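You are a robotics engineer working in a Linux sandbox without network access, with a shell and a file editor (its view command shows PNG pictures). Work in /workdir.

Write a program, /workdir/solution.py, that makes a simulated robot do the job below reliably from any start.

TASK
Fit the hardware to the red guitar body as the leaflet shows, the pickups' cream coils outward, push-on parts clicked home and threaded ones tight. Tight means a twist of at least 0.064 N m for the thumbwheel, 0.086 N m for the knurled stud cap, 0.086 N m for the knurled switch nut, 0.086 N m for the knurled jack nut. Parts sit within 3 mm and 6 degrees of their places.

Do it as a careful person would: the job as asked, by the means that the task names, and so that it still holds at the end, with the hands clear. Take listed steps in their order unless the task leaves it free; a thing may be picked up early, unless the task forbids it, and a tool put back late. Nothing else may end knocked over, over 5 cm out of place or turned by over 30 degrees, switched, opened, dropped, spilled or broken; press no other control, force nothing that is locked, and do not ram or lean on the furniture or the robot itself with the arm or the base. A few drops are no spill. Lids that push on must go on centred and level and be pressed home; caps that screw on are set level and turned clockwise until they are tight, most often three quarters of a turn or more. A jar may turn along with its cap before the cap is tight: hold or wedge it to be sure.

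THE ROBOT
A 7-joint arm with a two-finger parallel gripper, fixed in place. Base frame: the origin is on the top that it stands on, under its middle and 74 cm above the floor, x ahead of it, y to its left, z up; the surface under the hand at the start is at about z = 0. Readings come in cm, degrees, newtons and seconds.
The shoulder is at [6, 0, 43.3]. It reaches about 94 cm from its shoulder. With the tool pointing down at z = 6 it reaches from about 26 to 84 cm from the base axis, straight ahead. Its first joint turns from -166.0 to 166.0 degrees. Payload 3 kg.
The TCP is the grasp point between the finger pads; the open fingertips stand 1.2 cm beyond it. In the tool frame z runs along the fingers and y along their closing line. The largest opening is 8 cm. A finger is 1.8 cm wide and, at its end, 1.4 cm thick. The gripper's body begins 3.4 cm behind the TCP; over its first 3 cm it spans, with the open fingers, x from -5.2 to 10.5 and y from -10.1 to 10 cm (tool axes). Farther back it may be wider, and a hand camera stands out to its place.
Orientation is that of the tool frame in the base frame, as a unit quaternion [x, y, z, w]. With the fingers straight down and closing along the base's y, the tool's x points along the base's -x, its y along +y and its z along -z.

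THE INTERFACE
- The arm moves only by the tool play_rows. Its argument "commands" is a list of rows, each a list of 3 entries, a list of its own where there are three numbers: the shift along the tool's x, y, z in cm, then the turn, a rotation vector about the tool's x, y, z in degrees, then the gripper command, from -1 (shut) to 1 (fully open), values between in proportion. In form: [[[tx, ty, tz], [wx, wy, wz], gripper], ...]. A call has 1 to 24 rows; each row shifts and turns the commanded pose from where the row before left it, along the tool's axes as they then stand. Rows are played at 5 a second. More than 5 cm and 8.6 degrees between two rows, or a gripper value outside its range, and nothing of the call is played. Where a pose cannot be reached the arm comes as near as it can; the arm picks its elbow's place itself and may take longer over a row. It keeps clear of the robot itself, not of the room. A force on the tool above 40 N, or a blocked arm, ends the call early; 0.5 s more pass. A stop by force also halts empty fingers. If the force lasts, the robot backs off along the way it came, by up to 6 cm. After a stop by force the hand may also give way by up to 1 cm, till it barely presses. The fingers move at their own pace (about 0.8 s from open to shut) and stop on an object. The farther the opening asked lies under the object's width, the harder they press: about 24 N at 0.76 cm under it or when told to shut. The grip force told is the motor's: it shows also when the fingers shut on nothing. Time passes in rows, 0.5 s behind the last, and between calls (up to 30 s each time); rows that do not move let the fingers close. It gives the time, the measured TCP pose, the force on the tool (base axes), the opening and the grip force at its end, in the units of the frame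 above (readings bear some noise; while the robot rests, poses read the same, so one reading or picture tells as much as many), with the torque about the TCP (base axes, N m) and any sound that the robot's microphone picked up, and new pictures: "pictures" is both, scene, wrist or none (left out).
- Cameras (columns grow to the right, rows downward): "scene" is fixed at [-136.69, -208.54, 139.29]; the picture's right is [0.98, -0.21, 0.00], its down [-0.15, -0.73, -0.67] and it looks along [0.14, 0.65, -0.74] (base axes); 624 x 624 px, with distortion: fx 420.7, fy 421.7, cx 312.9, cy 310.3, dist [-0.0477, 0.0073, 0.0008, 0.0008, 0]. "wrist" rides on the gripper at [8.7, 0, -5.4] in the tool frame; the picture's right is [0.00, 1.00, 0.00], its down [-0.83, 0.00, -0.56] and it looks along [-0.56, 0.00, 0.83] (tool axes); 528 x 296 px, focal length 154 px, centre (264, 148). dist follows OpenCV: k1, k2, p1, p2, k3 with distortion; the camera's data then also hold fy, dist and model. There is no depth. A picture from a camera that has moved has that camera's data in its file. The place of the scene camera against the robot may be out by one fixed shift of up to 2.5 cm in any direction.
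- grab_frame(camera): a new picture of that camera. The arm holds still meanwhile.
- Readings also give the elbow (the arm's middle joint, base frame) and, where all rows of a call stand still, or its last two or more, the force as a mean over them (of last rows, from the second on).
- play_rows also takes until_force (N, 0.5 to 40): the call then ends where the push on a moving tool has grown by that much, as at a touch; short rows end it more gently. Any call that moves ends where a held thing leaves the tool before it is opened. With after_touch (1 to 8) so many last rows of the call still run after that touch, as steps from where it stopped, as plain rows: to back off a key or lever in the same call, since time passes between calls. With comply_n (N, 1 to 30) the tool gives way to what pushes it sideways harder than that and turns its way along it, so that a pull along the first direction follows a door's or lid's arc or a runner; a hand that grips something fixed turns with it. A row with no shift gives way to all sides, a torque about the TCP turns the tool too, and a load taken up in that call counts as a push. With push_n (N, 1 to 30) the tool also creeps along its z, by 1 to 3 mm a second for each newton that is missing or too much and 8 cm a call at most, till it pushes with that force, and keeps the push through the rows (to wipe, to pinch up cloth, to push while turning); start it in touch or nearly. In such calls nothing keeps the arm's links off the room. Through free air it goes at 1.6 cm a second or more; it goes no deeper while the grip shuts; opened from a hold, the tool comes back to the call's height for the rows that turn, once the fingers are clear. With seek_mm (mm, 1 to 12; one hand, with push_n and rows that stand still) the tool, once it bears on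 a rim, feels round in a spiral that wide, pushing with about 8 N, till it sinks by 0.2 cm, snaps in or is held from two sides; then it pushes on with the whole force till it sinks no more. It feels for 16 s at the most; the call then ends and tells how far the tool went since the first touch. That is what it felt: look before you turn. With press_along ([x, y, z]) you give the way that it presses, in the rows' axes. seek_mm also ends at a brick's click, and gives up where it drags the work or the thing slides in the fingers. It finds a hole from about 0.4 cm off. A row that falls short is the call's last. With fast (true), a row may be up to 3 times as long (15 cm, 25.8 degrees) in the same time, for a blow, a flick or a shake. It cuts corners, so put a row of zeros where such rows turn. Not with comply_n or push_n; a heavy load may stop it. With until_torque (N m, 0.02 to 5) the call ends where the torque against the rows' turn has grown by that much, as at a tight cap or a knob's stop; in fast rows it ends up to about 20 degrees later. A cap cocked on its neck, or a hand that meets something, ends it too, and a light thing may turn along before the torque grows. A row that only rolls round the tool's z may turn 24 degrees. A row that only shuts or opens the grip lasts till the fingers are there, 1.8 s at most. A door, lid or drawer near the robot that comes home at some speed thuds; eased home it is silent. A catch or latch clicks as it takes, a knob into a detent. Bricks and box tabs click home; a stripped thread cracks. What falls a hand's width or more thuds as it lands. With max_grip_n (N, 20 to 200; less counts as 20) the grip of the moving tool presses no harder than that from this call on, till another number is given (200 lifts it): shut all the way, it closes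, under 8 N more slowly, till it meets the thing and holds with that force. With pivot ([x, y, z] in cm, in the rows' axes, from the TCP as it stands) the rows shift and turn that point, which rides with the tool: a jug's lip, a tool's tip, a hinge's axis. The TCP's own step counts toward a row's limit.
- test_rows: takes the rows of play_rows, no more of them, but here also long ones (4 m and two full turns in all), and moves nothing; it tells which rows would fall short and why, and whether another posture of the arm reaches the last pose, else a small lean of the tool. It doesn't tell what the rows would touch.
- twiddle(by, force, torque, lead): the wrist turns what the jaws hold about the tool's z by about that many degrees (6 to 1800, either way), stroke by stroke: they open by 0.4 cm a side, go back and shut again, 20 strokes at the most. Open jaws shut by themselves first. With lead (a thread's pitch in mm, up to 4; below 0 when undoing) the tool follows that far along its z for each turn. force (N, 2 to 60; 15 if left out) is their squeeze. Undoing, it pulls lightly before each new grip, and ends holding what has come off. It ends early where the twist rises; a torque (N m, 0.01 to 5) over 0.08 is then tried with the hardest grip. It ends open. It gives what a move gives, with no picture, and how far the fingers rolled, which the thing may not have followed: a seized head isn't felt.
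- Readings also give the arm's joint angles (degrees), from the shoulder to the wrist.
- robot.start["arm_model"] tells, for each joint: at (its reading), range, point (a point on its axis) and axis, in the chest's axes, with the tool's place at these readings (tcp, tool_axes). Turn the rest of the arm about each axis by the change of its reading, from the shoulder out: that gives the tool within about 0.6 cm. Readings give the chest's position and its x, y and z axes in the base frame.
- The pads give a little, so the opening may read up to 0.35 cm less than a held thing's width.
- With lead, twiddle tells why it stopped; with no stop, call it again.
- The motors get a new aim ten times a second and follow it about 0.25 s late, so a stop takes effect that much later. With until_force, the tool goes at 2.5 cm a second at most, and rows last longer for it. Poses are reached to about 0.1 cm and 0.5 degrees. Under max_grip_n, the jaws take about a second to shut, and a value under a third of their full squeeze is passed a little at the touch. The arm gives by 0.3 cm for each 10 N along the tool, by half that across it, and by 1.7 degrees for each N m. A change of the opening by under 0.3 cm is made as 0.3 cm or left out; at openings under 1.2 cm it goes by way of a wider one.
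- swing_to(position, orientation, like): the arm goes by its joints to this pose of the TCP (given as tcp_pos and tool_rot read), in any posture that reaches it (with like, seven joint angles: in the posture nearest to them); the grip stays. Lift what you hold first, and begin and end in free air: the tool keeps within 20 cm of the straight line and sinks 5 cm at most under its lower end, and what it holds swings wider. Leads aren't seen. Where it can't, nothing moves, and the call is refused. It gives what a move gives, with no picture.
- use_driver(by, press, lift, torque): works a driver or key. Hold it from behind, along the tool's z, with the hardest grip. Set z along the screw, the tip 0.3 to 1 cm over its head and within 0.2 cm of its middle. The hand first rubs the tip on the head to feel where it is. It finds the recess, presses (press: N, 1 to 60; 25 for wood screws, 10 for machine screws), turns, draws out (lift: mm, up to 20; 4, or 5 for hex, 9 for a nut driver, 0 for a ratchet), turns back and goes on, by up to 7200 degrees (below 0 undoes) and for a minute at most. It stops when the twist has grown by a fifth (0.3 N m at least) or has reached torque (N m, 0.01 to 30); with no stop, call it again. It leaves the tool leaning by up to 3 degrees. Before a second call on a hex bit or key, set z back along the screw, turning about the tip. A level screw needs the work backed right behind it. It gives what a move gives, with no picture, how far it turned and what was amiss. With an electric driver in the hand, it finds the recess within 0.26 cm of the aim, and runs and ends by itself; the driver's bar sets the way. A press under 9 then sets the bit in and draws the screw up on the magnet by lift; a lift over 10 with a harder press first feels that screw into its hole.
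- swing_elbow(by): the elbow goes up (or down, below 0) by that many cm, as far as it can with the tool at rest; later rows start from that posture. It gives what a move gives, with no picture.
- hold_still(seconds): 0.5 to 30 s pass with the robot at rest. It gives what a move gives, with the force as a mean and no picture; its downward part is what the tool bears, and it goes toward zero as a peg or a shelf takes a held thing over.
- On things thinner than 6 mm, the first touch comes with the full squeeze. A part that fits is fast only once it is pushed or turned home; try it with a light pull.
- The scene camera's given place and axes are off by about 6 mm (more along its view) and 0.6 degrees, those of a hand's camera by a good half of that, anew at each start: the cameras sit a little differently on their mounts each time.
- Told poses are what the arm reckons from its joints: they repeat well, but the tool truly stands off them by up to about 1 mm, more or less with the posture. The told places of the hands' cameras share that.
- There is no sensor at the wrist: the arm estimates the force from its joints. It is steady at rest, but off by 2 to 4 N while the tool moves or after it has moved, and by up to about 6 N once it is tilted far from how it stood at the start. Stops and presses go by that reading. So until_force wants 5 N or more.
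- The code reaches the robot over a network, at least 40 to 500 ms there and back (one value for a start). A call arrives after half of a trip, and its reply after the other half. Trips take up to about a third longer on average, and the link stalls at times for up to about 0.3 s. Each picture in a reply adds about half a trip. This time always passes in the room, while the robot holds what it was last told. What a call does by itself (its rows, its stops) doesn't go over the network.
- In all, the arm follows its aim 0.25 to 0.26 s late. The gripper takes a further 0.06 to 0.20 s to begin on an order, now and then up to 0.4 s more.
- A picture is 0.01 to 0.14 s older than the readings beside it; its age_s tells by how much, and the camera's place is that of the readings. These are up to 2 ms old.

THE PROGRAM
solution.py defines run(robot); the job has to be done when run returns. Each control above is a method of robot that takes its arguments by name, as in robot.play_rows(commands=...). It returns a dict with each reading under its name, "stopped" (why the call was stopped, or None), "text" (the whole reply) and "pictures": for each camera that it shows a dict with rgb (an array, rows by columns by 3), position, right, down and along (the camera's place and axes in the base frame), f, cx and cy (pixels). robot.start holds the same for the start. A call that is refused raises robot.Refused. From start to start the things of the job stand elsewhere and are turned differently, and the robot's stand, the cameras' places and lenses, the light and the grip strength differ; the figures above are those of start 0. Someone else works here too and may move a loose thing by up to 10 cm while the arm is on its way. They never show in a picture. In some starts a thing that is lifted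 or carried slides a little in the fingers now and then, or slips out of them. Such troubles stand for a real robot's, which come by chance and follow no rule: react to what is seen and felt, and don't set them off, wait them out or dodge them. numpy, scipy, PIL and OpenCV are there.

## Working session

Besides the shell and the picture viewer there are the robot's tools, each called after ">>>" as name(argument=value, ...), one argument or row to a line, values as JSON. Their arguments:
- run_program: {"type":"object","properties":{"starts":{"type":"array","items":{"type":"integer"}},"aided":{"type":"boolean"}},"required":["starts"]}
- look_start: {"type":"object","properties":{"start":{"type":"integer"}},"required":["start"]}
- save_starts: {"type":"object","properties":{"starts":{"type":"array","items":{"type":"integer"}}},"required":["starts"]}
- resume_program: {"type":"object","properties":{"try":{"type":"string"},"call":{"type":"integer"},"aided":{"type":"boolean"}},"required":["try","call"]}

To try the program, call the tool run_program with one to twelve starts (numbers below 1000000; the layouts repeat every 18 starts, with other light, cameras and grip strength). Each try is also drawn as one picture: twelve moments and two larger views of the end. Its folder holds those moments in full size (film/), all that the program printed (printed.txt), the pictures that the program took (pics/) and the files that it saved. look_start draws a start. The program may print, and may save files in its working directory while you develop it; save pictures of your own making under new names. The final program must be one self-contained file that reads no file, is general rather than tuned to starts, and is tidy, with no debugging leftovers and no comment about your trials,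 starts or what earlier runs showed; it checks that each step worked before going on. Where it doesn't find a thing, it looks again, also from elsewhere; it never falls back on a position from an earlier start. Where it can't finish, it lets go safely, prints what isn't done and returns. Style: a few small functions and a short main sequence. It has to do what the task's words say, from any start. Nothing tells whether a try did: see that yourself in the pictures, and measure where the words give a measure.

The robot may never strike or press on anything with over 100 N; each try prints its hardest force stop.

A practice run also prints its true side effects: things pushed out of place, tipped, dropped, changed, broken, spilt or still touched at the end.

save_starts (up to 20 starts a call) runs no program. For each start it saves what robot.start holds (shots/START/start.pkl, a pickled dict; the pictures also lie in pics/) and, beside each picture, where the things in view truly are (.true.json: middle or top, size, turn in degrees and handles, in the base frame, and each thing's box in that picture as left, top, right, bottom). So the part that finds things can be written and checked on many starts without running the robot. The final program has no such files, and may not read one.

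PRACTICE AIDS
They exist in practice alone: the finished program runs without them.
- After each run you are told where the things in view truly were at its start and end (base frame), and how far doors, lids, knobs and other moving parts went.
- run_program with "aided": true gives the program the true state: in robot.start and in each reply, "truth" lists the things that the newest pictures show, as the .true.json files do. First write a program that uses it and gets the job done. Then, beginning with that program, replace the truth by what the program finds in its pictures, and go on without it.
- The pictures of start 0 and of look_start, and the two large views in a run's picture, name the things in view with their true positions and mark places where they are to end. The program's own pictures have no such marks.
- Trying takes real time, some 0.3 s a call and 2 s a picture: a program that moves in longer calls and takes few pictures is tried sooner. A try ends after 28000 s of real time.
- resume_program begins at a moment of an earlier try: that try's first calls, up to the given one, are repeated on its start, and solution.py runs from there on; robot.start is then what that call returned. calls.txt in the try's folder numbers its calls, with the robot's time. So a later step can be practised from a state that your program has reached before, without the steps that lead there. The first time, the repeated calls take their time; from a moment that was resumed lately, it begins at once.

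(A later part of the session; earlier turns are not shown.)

```bash
cd /workdir; head -1 runs/004_start3/printed.txt; grep '##' runs/004_start3/printed.txt | sed 's/would fall short: row 1 (row 1://; s/(1 is at the shoulder)//; s/the last pose//; s/ degrees about the base axes//' | cut -c1-200
```

```text
{'stopped': None, 'text': 'would fall short: row 1 (row 1: joint 4 at its end (1 is at the shoulder); short by 18.4 cm and 0.0 degrees; no clear posture reaches the last pose from here)', 'would fall short': 'row 1 (row 1: joint 4 at its end (1 is at the shoulder); short by 18.4 cm and 0.0 degrees; no clear posture reaches the last pose from here)', 'pictures': {}}
## 1 0 12 0  joint 4 at its end ; short by 25.9 cm and 0.0 degrees; no clear posture reaches  from here)
## 1 0 12 90  joint 4 at its end ; short by 25.9 cm and 67.0 degrees; no clear posture reaches  from here)
## 1 0 12 180  joint 4 at its end ; short by 25.8 cm and 134.0 degrees; no clear posture reaches  from here; it does with the tool turned by [0.0, 30.0, 0.0])
## 1 0 15 0  joint 4 at its end ; short by 23.2 cm and 0.0 degrees; no clear posture reaches  from here)
## 1 0 15 90  joint 4 at its end ; short by 23.1 cm and 62.0 degrees; no clear posture reaches  from here)
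## 1 0 15 180  joint 4 at its end ; short by 23.1 cm and 126.0 degrees; another posture of the arm reaches )
## 1 0 18 0  the arm would meet the robot's body; short by 8.2 cm and 0.0 degrees; no clear posture reaches  from here; it does with the tool turned by [0.0, 15.0, 0.0])
## 1 0 18 90  the arm would meet the robot's body; short by 5.8 cm and 16.0 degrees; no clear posture reaches  from here; it does with the tool turned by [-11.0, 11.0, 0.0])
## 1 0 18 180  the arm would meet the robot's body; short by 3.1 cm and 18.0 degrees; another posture of the arm reaches )
## 1 0 22 0 every row is in reach
## 1 0 22 90 every row is in reach
## 1 0 22 180  the arm would meet the robot's body; short by 2.6 cm and 15.0 degrees; another posture of the arm reaches )
## 1 0 26 0 every row is in reach
## 1 0 26 90 every row is in reach
## 1 0 26 180  joint 2, 7 at its end ; short by 2.7 cm and 17.0 degrees; another posture of the arm reaches )
## 1 -50 12 0  joint 2, 4 at its end ; short by 28.7 cm and 39.0 degrees; no clear posture reaches  from here)
## 1 -50 12 90  joint 2, 4 at its end ; short by 28.7 cm and 31.0 degrees; no clear posture reaches  from here)
## 1 -50 12 180  joint 2, 4 at its end ; short by 28.5 cm and 100.0 degrees; no clear posture reaches  from here)
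## 1 -50 15 0  joint 4 at its end ; short by 27.1 cm and 37.0 degrees; no clear posture reaches  from here)
## 1 -50 15 90  joint 4 at its end ; short by 27.1 cm and 30.0 degrees; no clear posture reaches  from here)
## 1 -50 15 180  joint 4 at its end ; short by 27.1 cm and 97.0 degrees; no clear posture reaches  from here)
## 1 -50 18 0  joint 4 at its end ; short by 25.2 cm and 35.0 degrees; no clear posture reaches  from here)
## 1 -50 18 90  joint 4 at its end ; short by 25.1 cm and 28.0 degrees; no clear posture reaches  from here)
## 1 -50 18 180  joint 4 at its end ; short by 25.1 cm and 91.0 degrees; no clear posture reaches  from here; it does with the tool turned by [-19.0, 23.0, 0.0])
## 1 -50 22 0  the arm would meet the robot's body; short by 5.3 cm and 7.0 degrees; no clear posture reaches  from here; it does with the tool turned by [-19.0, 23.0, 0.0])
## 1 -50 22 90  the arm would meet the robot's body; short by 4.2 cm and 5.0 degrees; no clear posture reaches  from here; it does with the tool turned by [-19.0, 23.0, 0.0])
## 1 -50 22 180  joint 2, 7 at its end ; short by 1.5 cm and 6.0 degrees; another posture of the arm reaches )
## 1 -50 26 0  the arm would meet the robot's body; short by 0.8 cm and 1.0 degrees; no clear posture reaches  from here; it does with the tool turned by [-10.0, 12.0, 0.0])
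## 1 -50 26 90 every row is in reach
## 1 -50 26 180  joint 2, 7 at its end ; short by 3.2 cm and 11.0 degrees; another posture of the arm reaches )
## 1 -100 12 0  joint 2, 4 at its end ; short by 36.6 cm and 83.0 degrees; no clear posture reaches  from here)
## 1 -100 12 90  joint 2, 4 at its end ; short by 36.6 cm and 9.0 degrees; no clear posture reaches  from here)
## 1 -100 12 180  joint 2, 4 at its end ; short by 36.7 cm and 67.0 degrees; no clear posture reaches  from here)
## 1 -100 15 0  joint 2, 4 at its end ; short by 37.4 cm and 83.0 degrees; no clear posture reaches  from here)
## 1 -100 15 90  joint 2, 4 at its end ; short by 37.4 cm and 9.0 degrees; no clear posture reaches  from here)
## 1 -100 15 180  joint 2, 4 at its end ; short by 37.6 cm and 67.0 degrees; no clear posture reaches  from here)
## 1 -100 18 0  joint 4 at its end ; short by 38.6 cm and 84.0 degrees; no clear posture reaches  from here)
## 1 -100 18 90  joint 4 at its end ; short by 38.5 cm and 8.0 degrees; no clear posture reaches  from here)
## 1 -100 18 180  joint 4 at its end ; short by 38.5 cm and 67.0 degrees; no clear posture reaches  from here; it does with the tool turned by [12.0, 9.0, 0.0])
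## 1 -100 22 0  joint 2, 4 at its end ; short by 39.7 cm and 83.0 degrees; no clear posture reaches  from here; it does with the tool turned by [25.0, 17.0, 0.0])
## 1 -100 22 90  joint 4 at its end ; short by 40.0 cm and 8.0 degrees; no clear posture reaches  from here; it does with the tool turned by [25.0, 17.0, 0.0])
## 1 -100 22 180  joint 4 at its end ; short by 40.0 cm and 67.0 degrees; another posture of the arm reaches )
## 1 -100 26 0  joint 2, 4 at its end ; short by 41.3 cm and 83.0 degrees; another posture of the arm reaches )
## 1 -100 26 90  joint 2, 4 at its end ; short by 41.0 cm and 8.0 degrees; another posture of the arm reaches )
## 1 -100 26 180  joint 4 at its end ; short by 41.5 cm and 67.0 degrees; another posture of the arm reaches )
## 8 0 12 0  joint 2, 4 at its end ; short by 21.7 cm and 0.0 degrees; no clear posture reaches  from here)
## 8 0 12 90  joint 2, 4 at its end ; short by 21.5 cm and 66.0 degrees; no clear posture reaches  from here)
## 8 0 12 180  joint 2, 4 at its end ; short by 21.6 cm and 134.0 degrees; no clear posture reaches  from here)
## 8 0 15 0  joint 2, 4 at its end ; short by 19.1 cm and 0.0 degrees; no clear posture reaches  from here)
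## 8 0 15 90  joint 2, 4 at its end ; short by 19.0 cm and 62.0 degrees; no clear posture reaches  from here)
## 8 0 15 180  joint 2, 4 at its end ; short by 19.0 cm and 126.0 degrees; no clear posture reaches  from here; it does with the tool turned by [-11.0, 11.0, 0.0])
## 8 0 18 0  joint 4 at its end ; short by 16.1 cm and 0.0 degrees; no clear posture reaches  from here; it does with the tool turned by [-21.0, 21.0, 0.0])
## 8 0 18 90  joint 4 at its end ; short by 16.2 cm and 57.0 degrees; no clear posture reaches  from here; it does with the tool turned by [-21.0, 21.0, 0.0])
## 8 0 18 180  joint 4 at its end ; short by 16.1 cm and 113.0 degrees; another posture of the arm reaches )
## 8 0 22 0 every row is in reach
## 8 0 22 90 every row is in reach
## 8 0 22 180  the arm would meet the robot's body; short by 2.2 cm and 17.0 degrees; another posture of the arm reaches )
## 8 0 26 0 every row is in reach
## 8 0 26 90 every row is in reach
## 8 0 26 180  joint 2, 7 at its end ; short by 2.1 cm and 18.0 degrees; another posture of the arm reaches )
## 8 -50 12 0  joint 2, 4 at its end ; short by 24.5 cm and 39.0 degrees; no clear posture reaches  from here)
## 8 -50 12 90  joint 2, 4 at its end ; short by 24.5 cm and 30.0 degrees; no clear posture reaches  from here)
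## 8 -50 12 180  joint 4 at its end ; short by 24.6 cm and 101.0 degrees; no clear posture reaches  from here)
## 8 -50 15 0  joint 2, 4 at its end ; short by 23.0 cm and 38.0 degrees; no clear posture reaches  from here)
## 8 -50 15 90  joint 2, 4 at its end ; short by 23.0 cm and 29.0 degrees; no clear posture reaches  from here)
## 8 -50 15 180  joint 2, 4 at its end ; short by 23.0 cm and 97.0 degrees; another posture of the arm reaches )
## 8 -50 18 0  joint 2, 4 at its end ; short by 21.3 cm and 35.0 degrees; no clear posture reaches  from here; it does with the tool turned by [3.0, 30.0, 0.0])
## 8 -50 18 90  joint 2, 4 at its end ; short by 21.3 cm and 29.0 degrees; no clear posture reaches  from here)
## 8 -50 18 180  joint 2, 4 at its end ; short by 21.2 cm and 91.0 degrees; another posture of the arm reaches )
## 8 -50 22 0  joint 4 at its end ; short by 18.4 cm and 31.0 degrees; another posture of the arm reaches )
## 8 -50 22 90  joint 4 at its end ; short by 18.2 cm and 25.0 degrees; another posture of the arm reaches )
## 8 -50 22 180  joint 4 at its end ; short by 18.2 cm and 80.0 degrees; another posture of the arm reaches )
## 8 -50 26 0 every row is in reach
## 8 -50 26 90 every row is in reach
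## 8 -50 26 180  joint 2, 7 at its end ; short by 2.7 cm and 12.0 degrees; another posture of the arm reaches )
## 8 -100 12 0  joint 2, 4 at its end ; short by 33.0 cm and 83.0 degrees; no clear posture reaches  from here)
## 8 -100 12 90  joint 2, 4 at its end ; short by 32.9 cm and 9.0 degrees; no clear posture reaches  from here)
## 8 -100 12 180  joint 4 at its end ; short by 33.1 cm and 67.0 degrees; no clear posture reaches  from here)
## 8 -100 15 0  joint 2, 4 at its end ; short by 33.7 cm and 83.0 degrees; no clear posture reaches  from here)
## 8 -100 15 90  joint 2, 4 at its end ; short by 33.7 cm and 9.0 degrees; no clear posture reaches  from here)
## 8 -100 15 180  joint 2, 4 at its end ; short by 33.6 cm and 66.0 degrees; no clear posture reaches  from here)
## 8 -100 18 0  joint 2, 4 at its end ; short by 34.7 cm and 83.0 degrees; no clear posture reaches  from here; it does with the tool turned by [25.0, 17.0, 0.0])
## 8 -100 18 90  joint 2, 4 at its end ; short by 34.8 cm and 9.0 degrees; no clear posture reaches  from here)
## 8 -100 18 180  joint 2, 4 at its end ; short by 34.6 cm and 66.0 degrees; another posture of the arm reaches )
## 8 -100 22 0  joint 2, 4 at its end ; short by 36.1 cm and 83.0 degrees; another posture of the arm reaches )
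## 8 -100 22 90  joint 2, 4 at its end ; short by 36.1 cm and 9.0 degrees; another posture of the arm reaches )
## 8 -100 22 180  joint 4 at its end ; short by 36.4 cm and 67.0 degrees; another posture of the arm reaches )
## 8 -100 26 0  joint 2, 4 at its end ; short by 37.8 cm and 82.0 degrees; another posture of the arm reaches )
## 8 -100 26 90  joint 2, 4 at its end ; short by 37.7 cm and 8.0 degrees; another posture of the arm reaches )
## 8 -100 26 180  joint 2, 4 at its end ; short by 37.7 cm and 66.0 degrees; another posture of the arm reaches )
```

```bash
cd /workdir; cat > dev/base1.py <<'EOF'
import numpy as np, cv2, pickle, time
from scipy.spatial.transform import Rotation as Rot
np.set_printoptions(precision=2, suppress=True, linewidth=200)

SHOULDER = np.array([6.0, 0.0, 43.3])
LIMITS = np.array([[-164, 164], [-99, 99], [-164, 164], [6, 174], [-164, 164], [-33, 179], [-209, 119]], float)
UPPER, FORE, KNEE, WRIST, HAND = 31.6, 38.4, 8.25, 8.8, 20.7
CAM = np.array([8.7, 0, -5.4])

def rz(a):
    c, s = np.cos(np.radians(a)), np.sin(np.radians(a))
    return np.array([[c, -s, 0], [s, c, 0], [0, 0, 1]])
def ry(a):
    c, s = np.cos(np.radians(a)), np.sin(np.radians(a))
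    return np.array([[c, 0, s], [0, 1, 0], [-s, 0, c]])
def rx(a):
    c, s = np.cos(np.radians(a)), np.sin(np.radians(a))
    return np.array([[1, 0, 0], [0, c, -s], [0, s, c]])
def wrap(a, period=360.0):
    return (a + period / 2) % period - period / 2
def down(yaw=0.0, pitch=0.0):
    return rz(yaw) @ ry(180 - pitch)

def forward(q):
    R3 = rz(q[0]) @ ry(q[1]) @ rz(q[2])
    elbow = SHOULDER + R3 @ [KNEE, 0, UPPER]
    R4 = R3 @ ry(q[3])
    wrist = elbow + R4 @ [-KNEE, 0, FORE]
    R6 = R4 @ rz(q[4]) @ ry(q[5])
    return wrist + R6 @ [-WRIST, 0, HAND], R6 @ rz(q[6]), elbow, wrist

def inverse(p, R, q7):
    R6 = R @ rz(-q7)
    d = SHOULDER - (p - R6 @ [-WRIST, 0, HAND])
    L, a, b = np.linalg.norm(d), np.hypot(UPPER, KNEE), np.hypot(FORE, KNEE)
    c = (a * a + b * b - L * L) / (2 * a * b)
    if abs(c) >= 1: return []
    q4 = 180 - np.degrees(np.arccos(c)) + np.degrees(np.arctan2(KNEE, UPPER) + np.arctan2(KNEE, FORE))
    d4 = -ry(-q4) @ [KNEE, 0, UPPER] - [-KNEE, 0, FORE]
    d6 = R6.T @ d
    if abs(d6[1]) >= abs(d4[0]): return []
    out = []
    s5 = np.degrees(np.arcsin(-d6[1] / d4[0]))
    for q5 in (s5, wrap(180 - s5)):
        d5 = rz(-q5) @ d4
        q6 = wrap(np.degrees(np.arctan2(d5[0], d5[2]) - np.arctan2(d6[0], d6[2])) - 73) + 73
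        R3 = R6 @ ry(-q6) @ rz(-q5) @ ry(-q4)
        q1 = np.degrees(np.arctan2(R3[1, 2], R3[0, 2])); q2 = np.degrees(np.arccos(np.clip(R3[2, 2], -1, 1)))
        q3 = np.degrees(np.arctan2(R3[2, 1], -R3[2, 0]))
        for sh in ((q1, q2, q3), (wrap(q1 + 180), -q2, wrap(q3 + 180))):
            q = np.array([*sh, q4, q5, q6, q7])
            if margin(q) > 0: out.append(q)
    return out
def margin(q):
    return min((q - LIMITS[:, 0]).min(), (LIMITS[:, 1] - q).min())
def postures(p, R, step=4):
    return [q for q7 in np.arange(-204, 116, step) for q in inverse(np.array(p, float), R, q7)]
def cost(q):
    m = np.minimum(q - LIMITS[:, 0], LIMITS[:, 1] - q)
    _, _, e, w = forward(q)
    return (100 / (m + 1)).sum() + abs(q[2]) * 0.05 + abs(q[4]) * 0.02 + max(0, 20 - np.hypot(w[0] - 6, w[1])) * 2 + max(0, 55 - e[2]) * 0.3

class Arm:
    def __init__(s, robot):
        s.r = robot; s.last = robot.start; s.g = 1.0; s.n = 0; s.log = []
    @property
    def p(s): return np.array(s.last['tcp_pos'], float)
    @property
    def q(s): return np.array(s.last['joint angles'], float)
    @property
    def R(s): return Rot.from_quat(s.last['tool_rot']).as_matrix()
    def play(s, rows, **kw):
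        s.last = s.r.play_rows(commands=rows, **kw); return s.last
    def move(s, p, R=None, step=4.5, **kw):
        p = np.array(p, float); p0, R0 = s.p, s.R
        if R is None: R = R0
        w = Rot.from_matrix(R0.T @ R).as_rotvec()
        n = int(max(1, np.ceil(np.linalg.norm(p - p0) / step), np.ceil(np.degrees(np.linalg.norm(w)) / 8)))
        rows = []
        for i in range(n):
            Ri = R0 @ Rot.from_rotvec(w * i / n).as_matrix()
            rows.append([(Ri.T @ (p - p0) / n).tolist(), np.degrees(w / n).tolist(), s.g])
        for i in range(0, n, 24):
            s.play(rows[i:i + 24], **kw)
            if s.last['stopped']: print('stopped', s.last['stopped']); break
        return s.last
    def swing(s, p, R, near=0.02):
        qs = postures(p, R)
        if not qs: print('no posture', p); return False
        q = min(qs, key=lambda q: cost(q) + near * np.abs(q - s.q).sum())
        t0 = s.last['clock']
        try:
            s.last = s.r.swing_to(position=list(map(float, p)), orientation=Rot.from_matrix(R).as_quat().tolist(), like=q.tolist())
        except s.r.Refused as e:
            print('refused', np.array(p), q, e); return False
        print('swing', np.array(p), q, '->', s.q, s.p, round(s.last['clock'] - t0, 1), s.last['stopped'])
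        return True
    def shot(s, tag=''):
        r = s.r.grab_frame(camera='wrist')
        pic = r['pictures']['wrist']
        s.log.append(dict(pic=pic, tag=tag, tcp=s.p, R=s.R, q=s.q, truth=r.get('truth'), width=s.last['width']))
        return pic
    def save(s):
        pickle.dump(s.log, open('log.pkl', 'wb'))
EOF
cat > dev/t.py <<'EOF'
exec(open('dev/base1.py').read())
q=np.array([12.9, 27.9, -37.7, 136.5, 99.6, 25.3, -114.7])
p,R,e,w=forward(q);print(p,e,inverse(p,R,q[6]))
for p in ([22,0,8],[24,0,8],[28,0,8],[32,0,8],[24,0,20],[20,0,25],[22,0,1]):
  for yaw in (0,90,180):
    qs=postures(p,down(yaw))
    if qs:
        q=min(qs,key=cost);print(p,yaw,len(qs),q,cost(q),forward(q)[2:])
EOF
python3 dev/t.py
cat dev/base1.py > solution.py; cat >> solution.py <<'EOF'

def run(robot):
    a = Arm(robot)
    n = np.array([-1, -0.0376, 0.5756]); n /= np.linalg.norm(n)
    def onleaf(y, z): return np.array([-0.0376 * y + 0.5756 * z + 49.06, y, z])
    R = down(2.15, 45)
    def campose(y, z, d): return onleaf(y, z) + n * d - R @ CAM
    a.swing([42, 0, 32], down(0))
    a.swing(campose(6, 20, 14), R)
    for z in [21, 13.5, 6.5]:
        for y in [5.5, -4.5, -14.5, -24.5]:
            if z < 10: R = down(2.15, 35)
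            a.move(campose(y, z, 13), R)
            a.move(campose(y, z, 9.8), R, until_force=6)
            print(y, z, campose(y, z, 9.8), a.p, a.q)
            a.shot('leaf')
            a.move(campose(y, z, 13), R)
        a.move(campose(5.5, z, 13), R)
    a.move([42, 0, 25], down(0))
    for p, yaw in [([30, 0, 25], 0), ([24, 0, 25], 180), ([24, 0, 14], 180), ([30,15,14],180),([38,10,14],0),([38,-12,14],0),([30,-35,15],0),([30,-35,10],0),([44,37,10],0),([22,30,10],0)]:
        a.swing([p[0],p[1],25], down(yaw))
        a.move(p, down(yaw)); print(a.p, a.q)
        a.shot('top')
        a.move([p[0],p[1],25], down(yaw)); print(a.p, a.q)
    print(a.last['text'])
    a.save()
EOF
```

```text
[ 49.23 -24.67  16.24] [27.16 -0.33 68.17] [array([ -66.29,   29.92,   42.74,  136.5 ,   80.4 ,   -6.37, -114.7 ]), array([ 113.71,  -29.92, -137.26,  136.5 ,   80.4 ,   -6.37, -114.7 ]), array([  12.9,   27.9,  -37.7,  136.5,   99.6,   25.3, -114.7])]
[22, 0, 8] 0 56 [  41.89   27.84  -17.8   165.27  145.17   14.48 -120.  ] 25.167931597024257 (array([23.84, 12.61, 67.57]), array([26.4 ,  7.62, 28.7 ]))
[22, 0, 8] 90 55 [ -39.93   27.66   16.75  164.99 -146.22   13.92   32.  ] 25.15423507033758 (array([ 24.14, -12.08,  67.62]), array([26.66, -7.46, 28.7 ]))
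[22, 0, 8] 180 68 [ -38.02   27.5    15.73  164.71 -147.28   13.39  -56.  ] 24.69246227012664 (array([ 24.42, -11.56,  67.66]), array([26.92, -7.3 , 28.7 ]))
[24, 0, 8] 0 67 [  36.66   27.55  -15.21  162.46  142.55   11.51 -120.  ] 22.17819959660495 (array([24.68, 11.21, 67.63]), array([28.4 ,  7.62, 28.7 ]))
[24, 0, 8] 90 67 [ -38.59   27.7    16.33  162.77 -141.43   12.1    28.  ] 22.168183604586112 (array([ 24.41, -11.72,  67.6 ]), array([28.13, -7.77, 28.7 ]))
[24, 0, 8] 180 74 [ -36.66   27.55   15.21  162.46 -142.55   11.51  -60.  ] 21.73375515216051 (array([ 24.68, -11.21,  67.63]), array([28.4 , -7.62, 28.7 ]))
[28, 0, 8] 0 92 [  31.69   27.77  -12.09  157.95  132.71    7.63 -112.  ] 18.43155682559821 (array([25.51, 10.01, 67.5 ]), array([31.3 ,  8.16, 28.7 ]))
[28, 0, 8] 90 94 [ -29.82   27.7    10.85  157.58 -133.97    6.98   24.  ] 18.43947311941905 (array([25.74, -9.52, 67.51]), array([31.58, -8.04, 28.7 ]))
[28, 0, 8] 180 84 [ -28.05   27.66    9.71  157.22 -135.26    6.38  -64.  ] 18.095237234824705 (array([25.96, -9.06, 67.51]), array([31.86, -7.91, 28.7 ]))
[32, 0, 8] 0 119 [  22.61   28.19   -5.13  153.42  122.06    2.86 -104.  ] 16.03768167938659 (array([26.75,  7.84, 67.27]), array([34.13,  8.54, 28.7 ]))
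[32, 0, 8] 90 122 [ -20.79   28.24    3.79  152.99 -123.44    2.15   16.  ] 16.04363982895822 (array([26.95, -7.37, 67.24]), array([34.43, -8.46, 28.7 ]))
[32, 0, 8] 180 101 [ -19.15   28.31    2.61  152.57 -124.84    1.51  -72.  ] 15.813563797833107 (array([27.14, -6.94, 67.21]), array([34.72, -8.37, 28.7 ]))
[24, 0, 20] 0 40 [  85.87  -10.36  -73.06  167.03  147.67  -18.76 -136.  ] 36.30912901250097 (array([13.63, -3.88, 74.82]), array([30.33,  6.11, 40.7 ]))
[24, 0, 20] 90 40 [ -86.25  -10.92   72.93  167.31 -146.14  -18.97   44.  ] 36.320377450379546 (array([13.63,  4.12, 74.79]), array([30.11, -6.33, 40.7 ]))
[24, 0, 20] 180 60 [ -85.87  -10.36   73.06  167.03 -147.67  -18.76  -44.  ] 35.5675337587106 (array([13.63,  3.88, 74.82]), array([30.33, -6.11, 40.7 ]))
[20, 0, 25] 0 10 [  38.95  -22.83  -27.42  172.53  158.83  -29.65 -148.  ] 88.60838594645574 (array([ 4.1 , -6.42, 75.27]), array([27.46,  4.66, 45.7 ]))
[20, 0, 25] 90 10 [ -36.82  -22.34   25.99  172.35 -160.17  -29.39   60.  ] 89.12384713569179 (array([ 4.04,  5.98, 75.35]), array([27.62, -4.4 , 45.7 ]))
[20, 0, 25] 180 20 [ -38.95  -22.83   27.42  172.53 -158.83  -29.65  -32.  ] 87.65337745749146 (array([ 4.1 ,  6.42, 75.27]), array([27.46, -4.66, 45.7 ]))
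[22, 0, 1] 0 103 [  60.74   49.81  -23.31  159.5   144.97   31.77 -104.  ] 21.628682399700725 (array([23.04, 23.73, 57.9 ]), array([24.13,  8.54, 21.7 ]))
[22, 0, 1] 90 106 [ -58.62   49.23   22.5   159.21 -145.54   30.81   16.  ] 21.622491181621726 (array([ 23.75, -23.04,  58.16]), array([24.43, -8.46, 21.7 ]))
[22, 0, 1] 180 94 [ -56.53   48.68   21.69  158.93 -146.14   29.88  -72.  ] 21.388842989036092 (array([ 24.42, -22.34,  58.41]), array([24.72, -8.37, 21.7 ]))
```

>>> run_program(
  starts=[3],
  aided=true,
)

```text
start 3: the program ran to its end; ended at 132 s after 94 calls; force stops 0; side effects: none; picture: runs/005_start3/film.png
truly, at the start (base frame, cm): guitar body middle [29.8, -0.1, 3.2], turned -93.0 degrees; pickup middle [-1.7, -28.6, 1.2], turned 41.0 degrees; pickup middle [23.5, -36.2, 1.2], turned 91.0 degrees; control plate middle [50.5, 37.0, 1.8], turned -91.0 degrees; switch disc middle [44.6, 40.7, 1.8], turned -91.0 degrees; jack plate middle [44.4, 32.7, 1.8], turned -91.0 degrees; pickup ring middle [37.6, -33.5, 2.1], turned 0.0 degrees; pickup ring middle [43.5, -33.5, 2.1], turned 0.0 degrees; thumbwheel middle [39.1, 42.3, 1.9], turned -91.0 degrees; thumbwheel middle [39.0, 37.3, 1.9], turned -91.0 degrees; knurled jack nut middle [38.9, 32.3, 2.0], turned -91.0 degrees; leaflet middle [59.3, -9.5, 13.3], turned -88.0 degrees; parts board middle [38.0, -33.5, 1.1], turned -90.0 degrees
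truly, at the end (base frame, cm): guitar body middle [29.8, -0.1, 3.2], turned -93.0 degrees; pickup middle [-1.7, -28.6, 1.2], turned 41.0 degrees; pickup middle [23.5, -36.2, 1.2], turned 91.0 degrees; saddle bridge middle [25.6, 26.8, 0.7], turned -6.0 degrees; control plate middle [50.5, 37.0, 1.8], turned -91.0 degrees; switch disc middle [44.6, 40.7, 1.8], turned -91.0 degrees; jack plate middle [44.4, 32.7, 1.8], turned -91.0 degrees; pickup ring middle [37.6, -33.5, 2.1], turned 0.0 degrees; pickup ring middle [43.5, -33.5, 2.1], turned 0.0 degrees; thumbwheel middle [39.1, 42.3, 1.9], turned -91.0 degrees; knurled stud cap middle [16.6, 25.6, 0.6], turned 72.0 degrees; thumbwheel middle [39.0, 37.3, 1.9], turned -91.0 degrees; knurled stud cap middle [19.5, 37.3, 0.6], turned -61.0 degrees; knurled jack nut middle [38.9, 32.3, 2.0], turned -91.0 degrees; parts board middle [45.0, 37.2, 1.1], turned -91.0 degrees
 31. ] [24.06 -0.02 25.02] 6.6 None
[24.04 -0.   21.  ] [ 62.2  -6.2 -56.  164.6 164.9 -19.7  20.4]
[23.98  0.01 25.04] [ 52.  -18.  -41.6 165.9 155.7 -29.8  33.5]
refused [30 15 25] [  90.33  -67.49  -78.47  170.11  -74.69   69.79 -100.  ] it found no way there; nothing moved
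[29.89 14.94 13.93] [ 163.5  -34.6 -119.2  155.3  101.7  -30.4  116.3]
[29.98 14.99 25.1 ] [138.8 -12.6 -99.  147.1 156.  -32.8  59.9]
swing [38 10 25] [ 75.39 -31.93 -69.2  164.13 -50.14  40.1   52.  ] -> [ 77.1 -33.8 -71.  163.7 -52.1  42.   53.3] [37.99 10.04 25.  ] 5.8 None
[38.08  9.99 14.  ] [ 123.7  -27.5 -124.4  157.7  -76.2   22.9   71.5]
[37.99  9.97 25.  ] [ 77.  -34.4 -71.3 163.8 -53.1  42.   53.9]
swing [ 38 -12  25] [ 41.23 -33.92 -72.84 162.62 -52.78  42.03  16.  ] -> [ 39.4 -31.7 -70.7 162.9 -49.8  40.2  13.6] [ 38.01 -12.07  25.07] 2.0 None
[ 38.   -11.99  13.98] [  90.8  -25.3 -127.8  157.1  -72.4   21.1   31.7]
[ 37.94 -12.06  24.96] [ 39.2 -31.4 -70.7 163.1 -49.7  39.8  13.6]
swing [ 30 -35  25] [  7.24  -2.73 -63.58 151.73  -4.96  29.58 -52.  ] -> [  7.4  -2.8 -63.7 151.6  -4.7  29.9 -52.3] [ 30.04 -35.02  25.06] 2.4 None
[ 29.94 -34.97  14.91] [-11.9  22.2 -35.5 147.6  43.3  18.7 -87.2]
[ 30.04 -35.01  25.03] [ 10.5  -3.1 -66.9 151.7  -6.4  29.7 -50.7]
swing [ 30 -35  25] [  7.24  -2.73 -63.58 151.73  -4.96  29.58 -52.  ] -> [ 10.4  -3.  -66.8 151.6  -6.2  29.8 -51. ] [ 30.04 -35.03  25.05] 1.1 None
[ 30.04 -34.85   9.93] [-23.8  30.1 -21.6 143.4  54.3  13.4 -96.2]
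[ 30.03 -35.15  25.07] [  8.9  -2.6 -65.3 151.3  -4.6  30.2 -52.3]
swing [44 37 25] [ 45.1   13.18  -0.85 131.35   0.33  35.47  44.  ] -> [ 45.3  13.1  -1.  131.3  -0.2  35.5  44.6] [44.01 37.04 25.04] 3.3 None
[43.97 37.06  9.97] [ 43.8  34.4   0.4 127.7   0.9  18.   43.1]
[43.9  37.02 24.97] [ 44.6  13.1  -0.2 131.4  -0.4  35.4  44.9]
swing [22 30 25] [ 57.45 -14.4    5.19 166.86   2.79  27.51  60.  ] -> [ 55.9 -14.5   7.1 166.9   4.2  27.3  59. ] [21.98 30.02 25.01] 2.0 None
[22.15 29.91 10.06] [ 60.3  21.7  -1.6 161.5 -11.6  -3.   70.5]
[21.78 30.   24.98] [ 51.9 -14.9  12.1 167.3   5.7  27.   58.4]
clock: 132.4
tcp_pos: [21.78, 30.0, 24.98]
tool_rot: [-0.002, 1.0, 0.001, 0.005]
force: [2.2, 1.4, 0.0]
moment: [-0.1, 0.28, -0.02]
width: 7.99
grasp_force: 0.0
joint angles: [51.9, -14.9, 12.1, 167.3, 5.7, 27.0, 58.4]
elbow: [4.41, 0.79, 75.91]
joints allow a turn about the tool's z of: [90.0, -310.0]
chest position: [-0.01, 0.01, 43.27]
chest axes: [[1.0, 0.0, 0.0], [0.0, 1.0, 0.0], [0.0, 0.0, 1.0]]
```

```bash
cd /workdir; head -50 runs/005_start3/printed.txt; cat > dev/leaf2.py <<'EOF'
import pickle,numpy as np,cv2
L=pickle.load(open('runs/005_start3/log.pkl','rb'))
ex=np.array([0.0376,-1,0]);ex/=np.linalg.norm(ex)
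n=np.array([-1,-0.0376,0.5756]);n/=np.linalg.norm(n)
ey=np.cross(ex,n)
if ey[2]>0: ey=-ey
def onleaf(y, z): return np.array([-0.0376 * y + 0.5756 * z + 49.06, y, z])
out=[]
k=0
for z in [21, 13.5, 6]:
  row=[]
  for y in [5.5, -4.5, -14.5, -24.5]:
    p=L[k]['pic'];k+=1
    u,v=np.meshgrid(np.arange(-5.5,5.5,.0125),np.arange(-5,5,.0125))
    P=onleaf(y,z)+u[...,None]*ex+v[...,None]*ey-p['position']
    zz=P@p['along']
    im=cv2.remap(p['rgb'],(p['cx']+p['f']*(P@p['right'])/zz).astype('f4'),(p['cy']+p['f']*(P@p['down'])/zz).astype('f4'),cv2.INTER_CUBIC)
    im=np.clip(im*1.5,0,255).astype('u1')
    out.append(im)
for j in range(3):
    m=np.vstack([np.hstack(out[j*4:j*4+2]),np.hstack(out[j*4+2:j*4+4])])
    cv2.imwrite(f'pics/leaf{j}.png',m[:,:,::-1])
EOF
python3 dev/leaf2.py
```

```text
swing [42  0 32] [  0.   -22.9    0.   160.72  -0.    42.17   0.  ] -> [ -0.1 -23.    0.  160.8   0.   42.1  -0.2] [41.99 -0.05 32.  ] 1.4 None
swing [58.18  5.92 29.31] [ 95.07  39.73 -78.63 139.84 129.42  20.99 -92.  ] -> [ 95.8  41.8 -79.2 140.2 129.2  22.4 -90.5] [58.2   5.94 29.28] 4.1 None
5.5 21 [62.42  5.55 28.22] [62.43  5.63 28.22] [ 85.9  45.4 -73.  133.1 127.1  24.2 -87.4]
-4.5 21 [62.79 -4.45 28.22] [62.79 -4.46 28.2 ] [ 75.   44.7 -75.5 134.8 125.7  33.9 -96. ]
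-14.5 21 [ 63.17 -14.45  28.22] [ 63.2  -14.33  28.18] [  60.2   44.8  -74.9  132.2  121.2   42.5 -101.4]
-24.5 21 [ 63.54 -24.45  28.22] [ 63.5  -24.5   28.16] [  43.2   46.9  -72.2  125.7  116.2   50.8 -104.2]
5.5 13.5 [58.1   5.55 20.72] [58.07  5.54 20.62] [ 86.3  53.1 -67.3 138.2 145.   30.6 -96.6]
-4.5 13.5 [58.47 -4.45 20.72] [58.52 -4.47 20.66] [  75.1   54.6  -70.1  140.6  140.9   42.2 -102.4]
-14.5 13.5 [ 58.85 -14.45  20.72] [ 58.8  -14.41  20.76] [  60.5   56.3  -71.3  138.6  135.1   52.4 -106.9]
-24.5 13.5 [ 59.23 -24.45  20.72] [ 59.29 -24.39  20.7 ] [  43.8   59.2  -70.6  131.8  129.8   60.9 -109.4]
stopped stopped in row 1: the force on the tool changed by as much as was asked; the commanded pose now lies on the row's line, as far along as the tool got
5.5 6.5 [54.32  5.56 11.95] [54.26  5.55 11.99] [ 80.1  57.1 -56.  137.1 143.2  31.3 -93.2]
-4.5 6.5 [54.7  -4.44 11.95] [54.68 -4.41 12.01] [ 70.2  60.8 -59.6 139.5 140.7  42.8 -99. ]
-14.5 6.5 [ 55.07 -14.44  11.95] [ 54.99 -14.45  12.  ] [  56.6   64.6  -62.2  137.5  135.9   53.2 -104.8]
-24.5 6.5 [ 55.45 -24.44  11.95] [ 55.38 -24.41  12.04] [  41.8   69.2  -64.2  131.   130.8   61.7 -107.4]
swing [30  0 25] [  80.51  -11.99  -72.6   154.69  157.32  -30.94 -152.  ] -> [  81.7  -13.2  -72.9  155.   154.9  -31.2 -149.1] [30.04 -0.01 25.  ] 3.5 None
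[29.99  0.03 25.  ] [  83.6  -14.1  -74.6  155.   153.9  -31.9 -147.8]
[29.98 -0.   25.  ] [  82.   -14.1  -72.8  155.4  153.4  -31.5 -147.2]
refused [24  0 25] [ 51.19 -17.38 -41.07 165.66 156.65 -29.67  32.  ] it found no way there; nothing moved
[27.49  0.   24.83] [  77.5  -20.7  -64.7  161.4  144.1  -32.9 -208.9]
[27.42  0.11 24.73] [  77.2  -21.1  -63.6  162.1  142.9  -32.5 -209.2]
swing [24  0 25] [ 51.19 -17.38 -41.07 165.66 156.65 -29.67  32.  ] -> [ 49.7 -17.2 -39.9 165.6 157.3 -29.4  31. ] [24.06 -0.02 25.02] 6.6 None
[24.04 -0.   21.  ] [ 62.2  -6.2 -56.  164.6 164.9 -19.7  20.4]
[23.98  0.01 25.04] [ 52.  -18.  -41.6 165.9 155.7 -29.8  33.5]
refused [30 15 25] [  90.33  -67.49  -78.47  170.11  -74.69   69.79 -100.  ] it found no way there; nothing moved
[29.89 14.94 13.93] [ 163.5  -34.6 -119.2  155.3  101.7  -30.4  116.3]
[29.98 14.99 25.1 ] [138.8 -12.6 -99.  147.1 156.  -32.8  59.9]
swing [38 10 25] [ 75.39 -31.93 -69.2  164.13 -50.14  40.1   52.  ] -> [ 77.1 -33.8 -71.  163.7 -52.1  42.   53.3] [37.99 10.04 25.  ] 5.8 None
[38.08  9.99 14.  ] [ 123.7  -27.5 -124.4  157.7  -76.2   22.9   71.5]
[37.99  9.97 25.  ] [ 77.  -34.4 -71.3 163.8 -53.1  42.   53.9]
swing [ 38 -12  25] [ 41.23 -33.92 -72.84 162.62 -52.78  42.03  16.  ] -> [ 39.4 -31.7 -70.7 162.9 -49.8  40.2  13.6] [ 38.01 -12.07  25.07] 2.0 None
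[ 38.   -11.99  13.98] [  90.8  -25.3 -127.8  157.1  -72.4   21.1   31.7]
[ 37.94 -12.06  24.96] [ 39.2 -31.4 -70.7 163.1 -49.7  39.8  13.6]
swing [ 30 -35  25] [  7.24  -2.73 -63.58 151.73  -4.96  29.58 -52.  ] -> [  7.4  -2.8 -63.7 151.6  -4.7  29.9 -52.3] [ 30.04 -35.02  25.06] 2.4 None
[ 29.94 -34.97  14.91] [-11.9  22.2 -35.5 147.6  43.3  18.7 -87.2]
[ 30.04 -35.01  25.03] [ 10.5  -3.1 -66.9 151.7  -6.4  29.7 -50.7]
swing [ 30 -35  25] [  7.24  -2.73 -63.58 151.73  -4.96  29.58 -52.  ] -> [ 10.4  -3.  -66.8 151.6  -6.2  29.8 -51. ] [ 30.04 -35.03  25.05] 1.1 None
[ 30.04 -34.85   9.93] [-23.8  30.1 -21.6 143.4  54.3  13.4 -96.2]
[ 30.03 -35.15  25.07] [  8.9  -2.6 -65.3 151.3  -4.6  30.2 -52.3]
swing [44 37 25] [ 45.1   13.18  -0.85 131.35   0.33  35.47  44.  ] -> [ 45.3  13.1  -1.  131.3  -0.2  35.5  44.6] [44.01 37.04 25.04] 3.3 None
[43.97 37.06  9.97] [ 43.8  34.4   0.4 127.7   0.9  18.   43.1]
[43.9  37.02 24.97] [ 44.6  13.1  -0.2 131.4  -0.4  35.4  44.9]
swing [22 30 25] [ 57.45 -14.4    5.19 166.86   2.79  27.51  60.  ] -> [ 55.9 -14.5   7.1 166.9   4.2  27.3  59. ] [21.98 30.02 25.01] 2.0 None
[22.15 29.91 10.06] [ 60.3  21.7  -1.6 161.5 -11.6  -3.   70.5]
[21.78 30.   24.98] [ 51.9 -14.9  12.1 167.3   5.7  27.   58.4]
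clock: 132.4
tcp_pos: [21.78, 30.0, 24.98]
tool_rot: [-0.002, 1.0, 0.001, 0.005]
force: [2.2, 1.4, 0.0]
moment: [-0.1, 0.28, -0.02]
```

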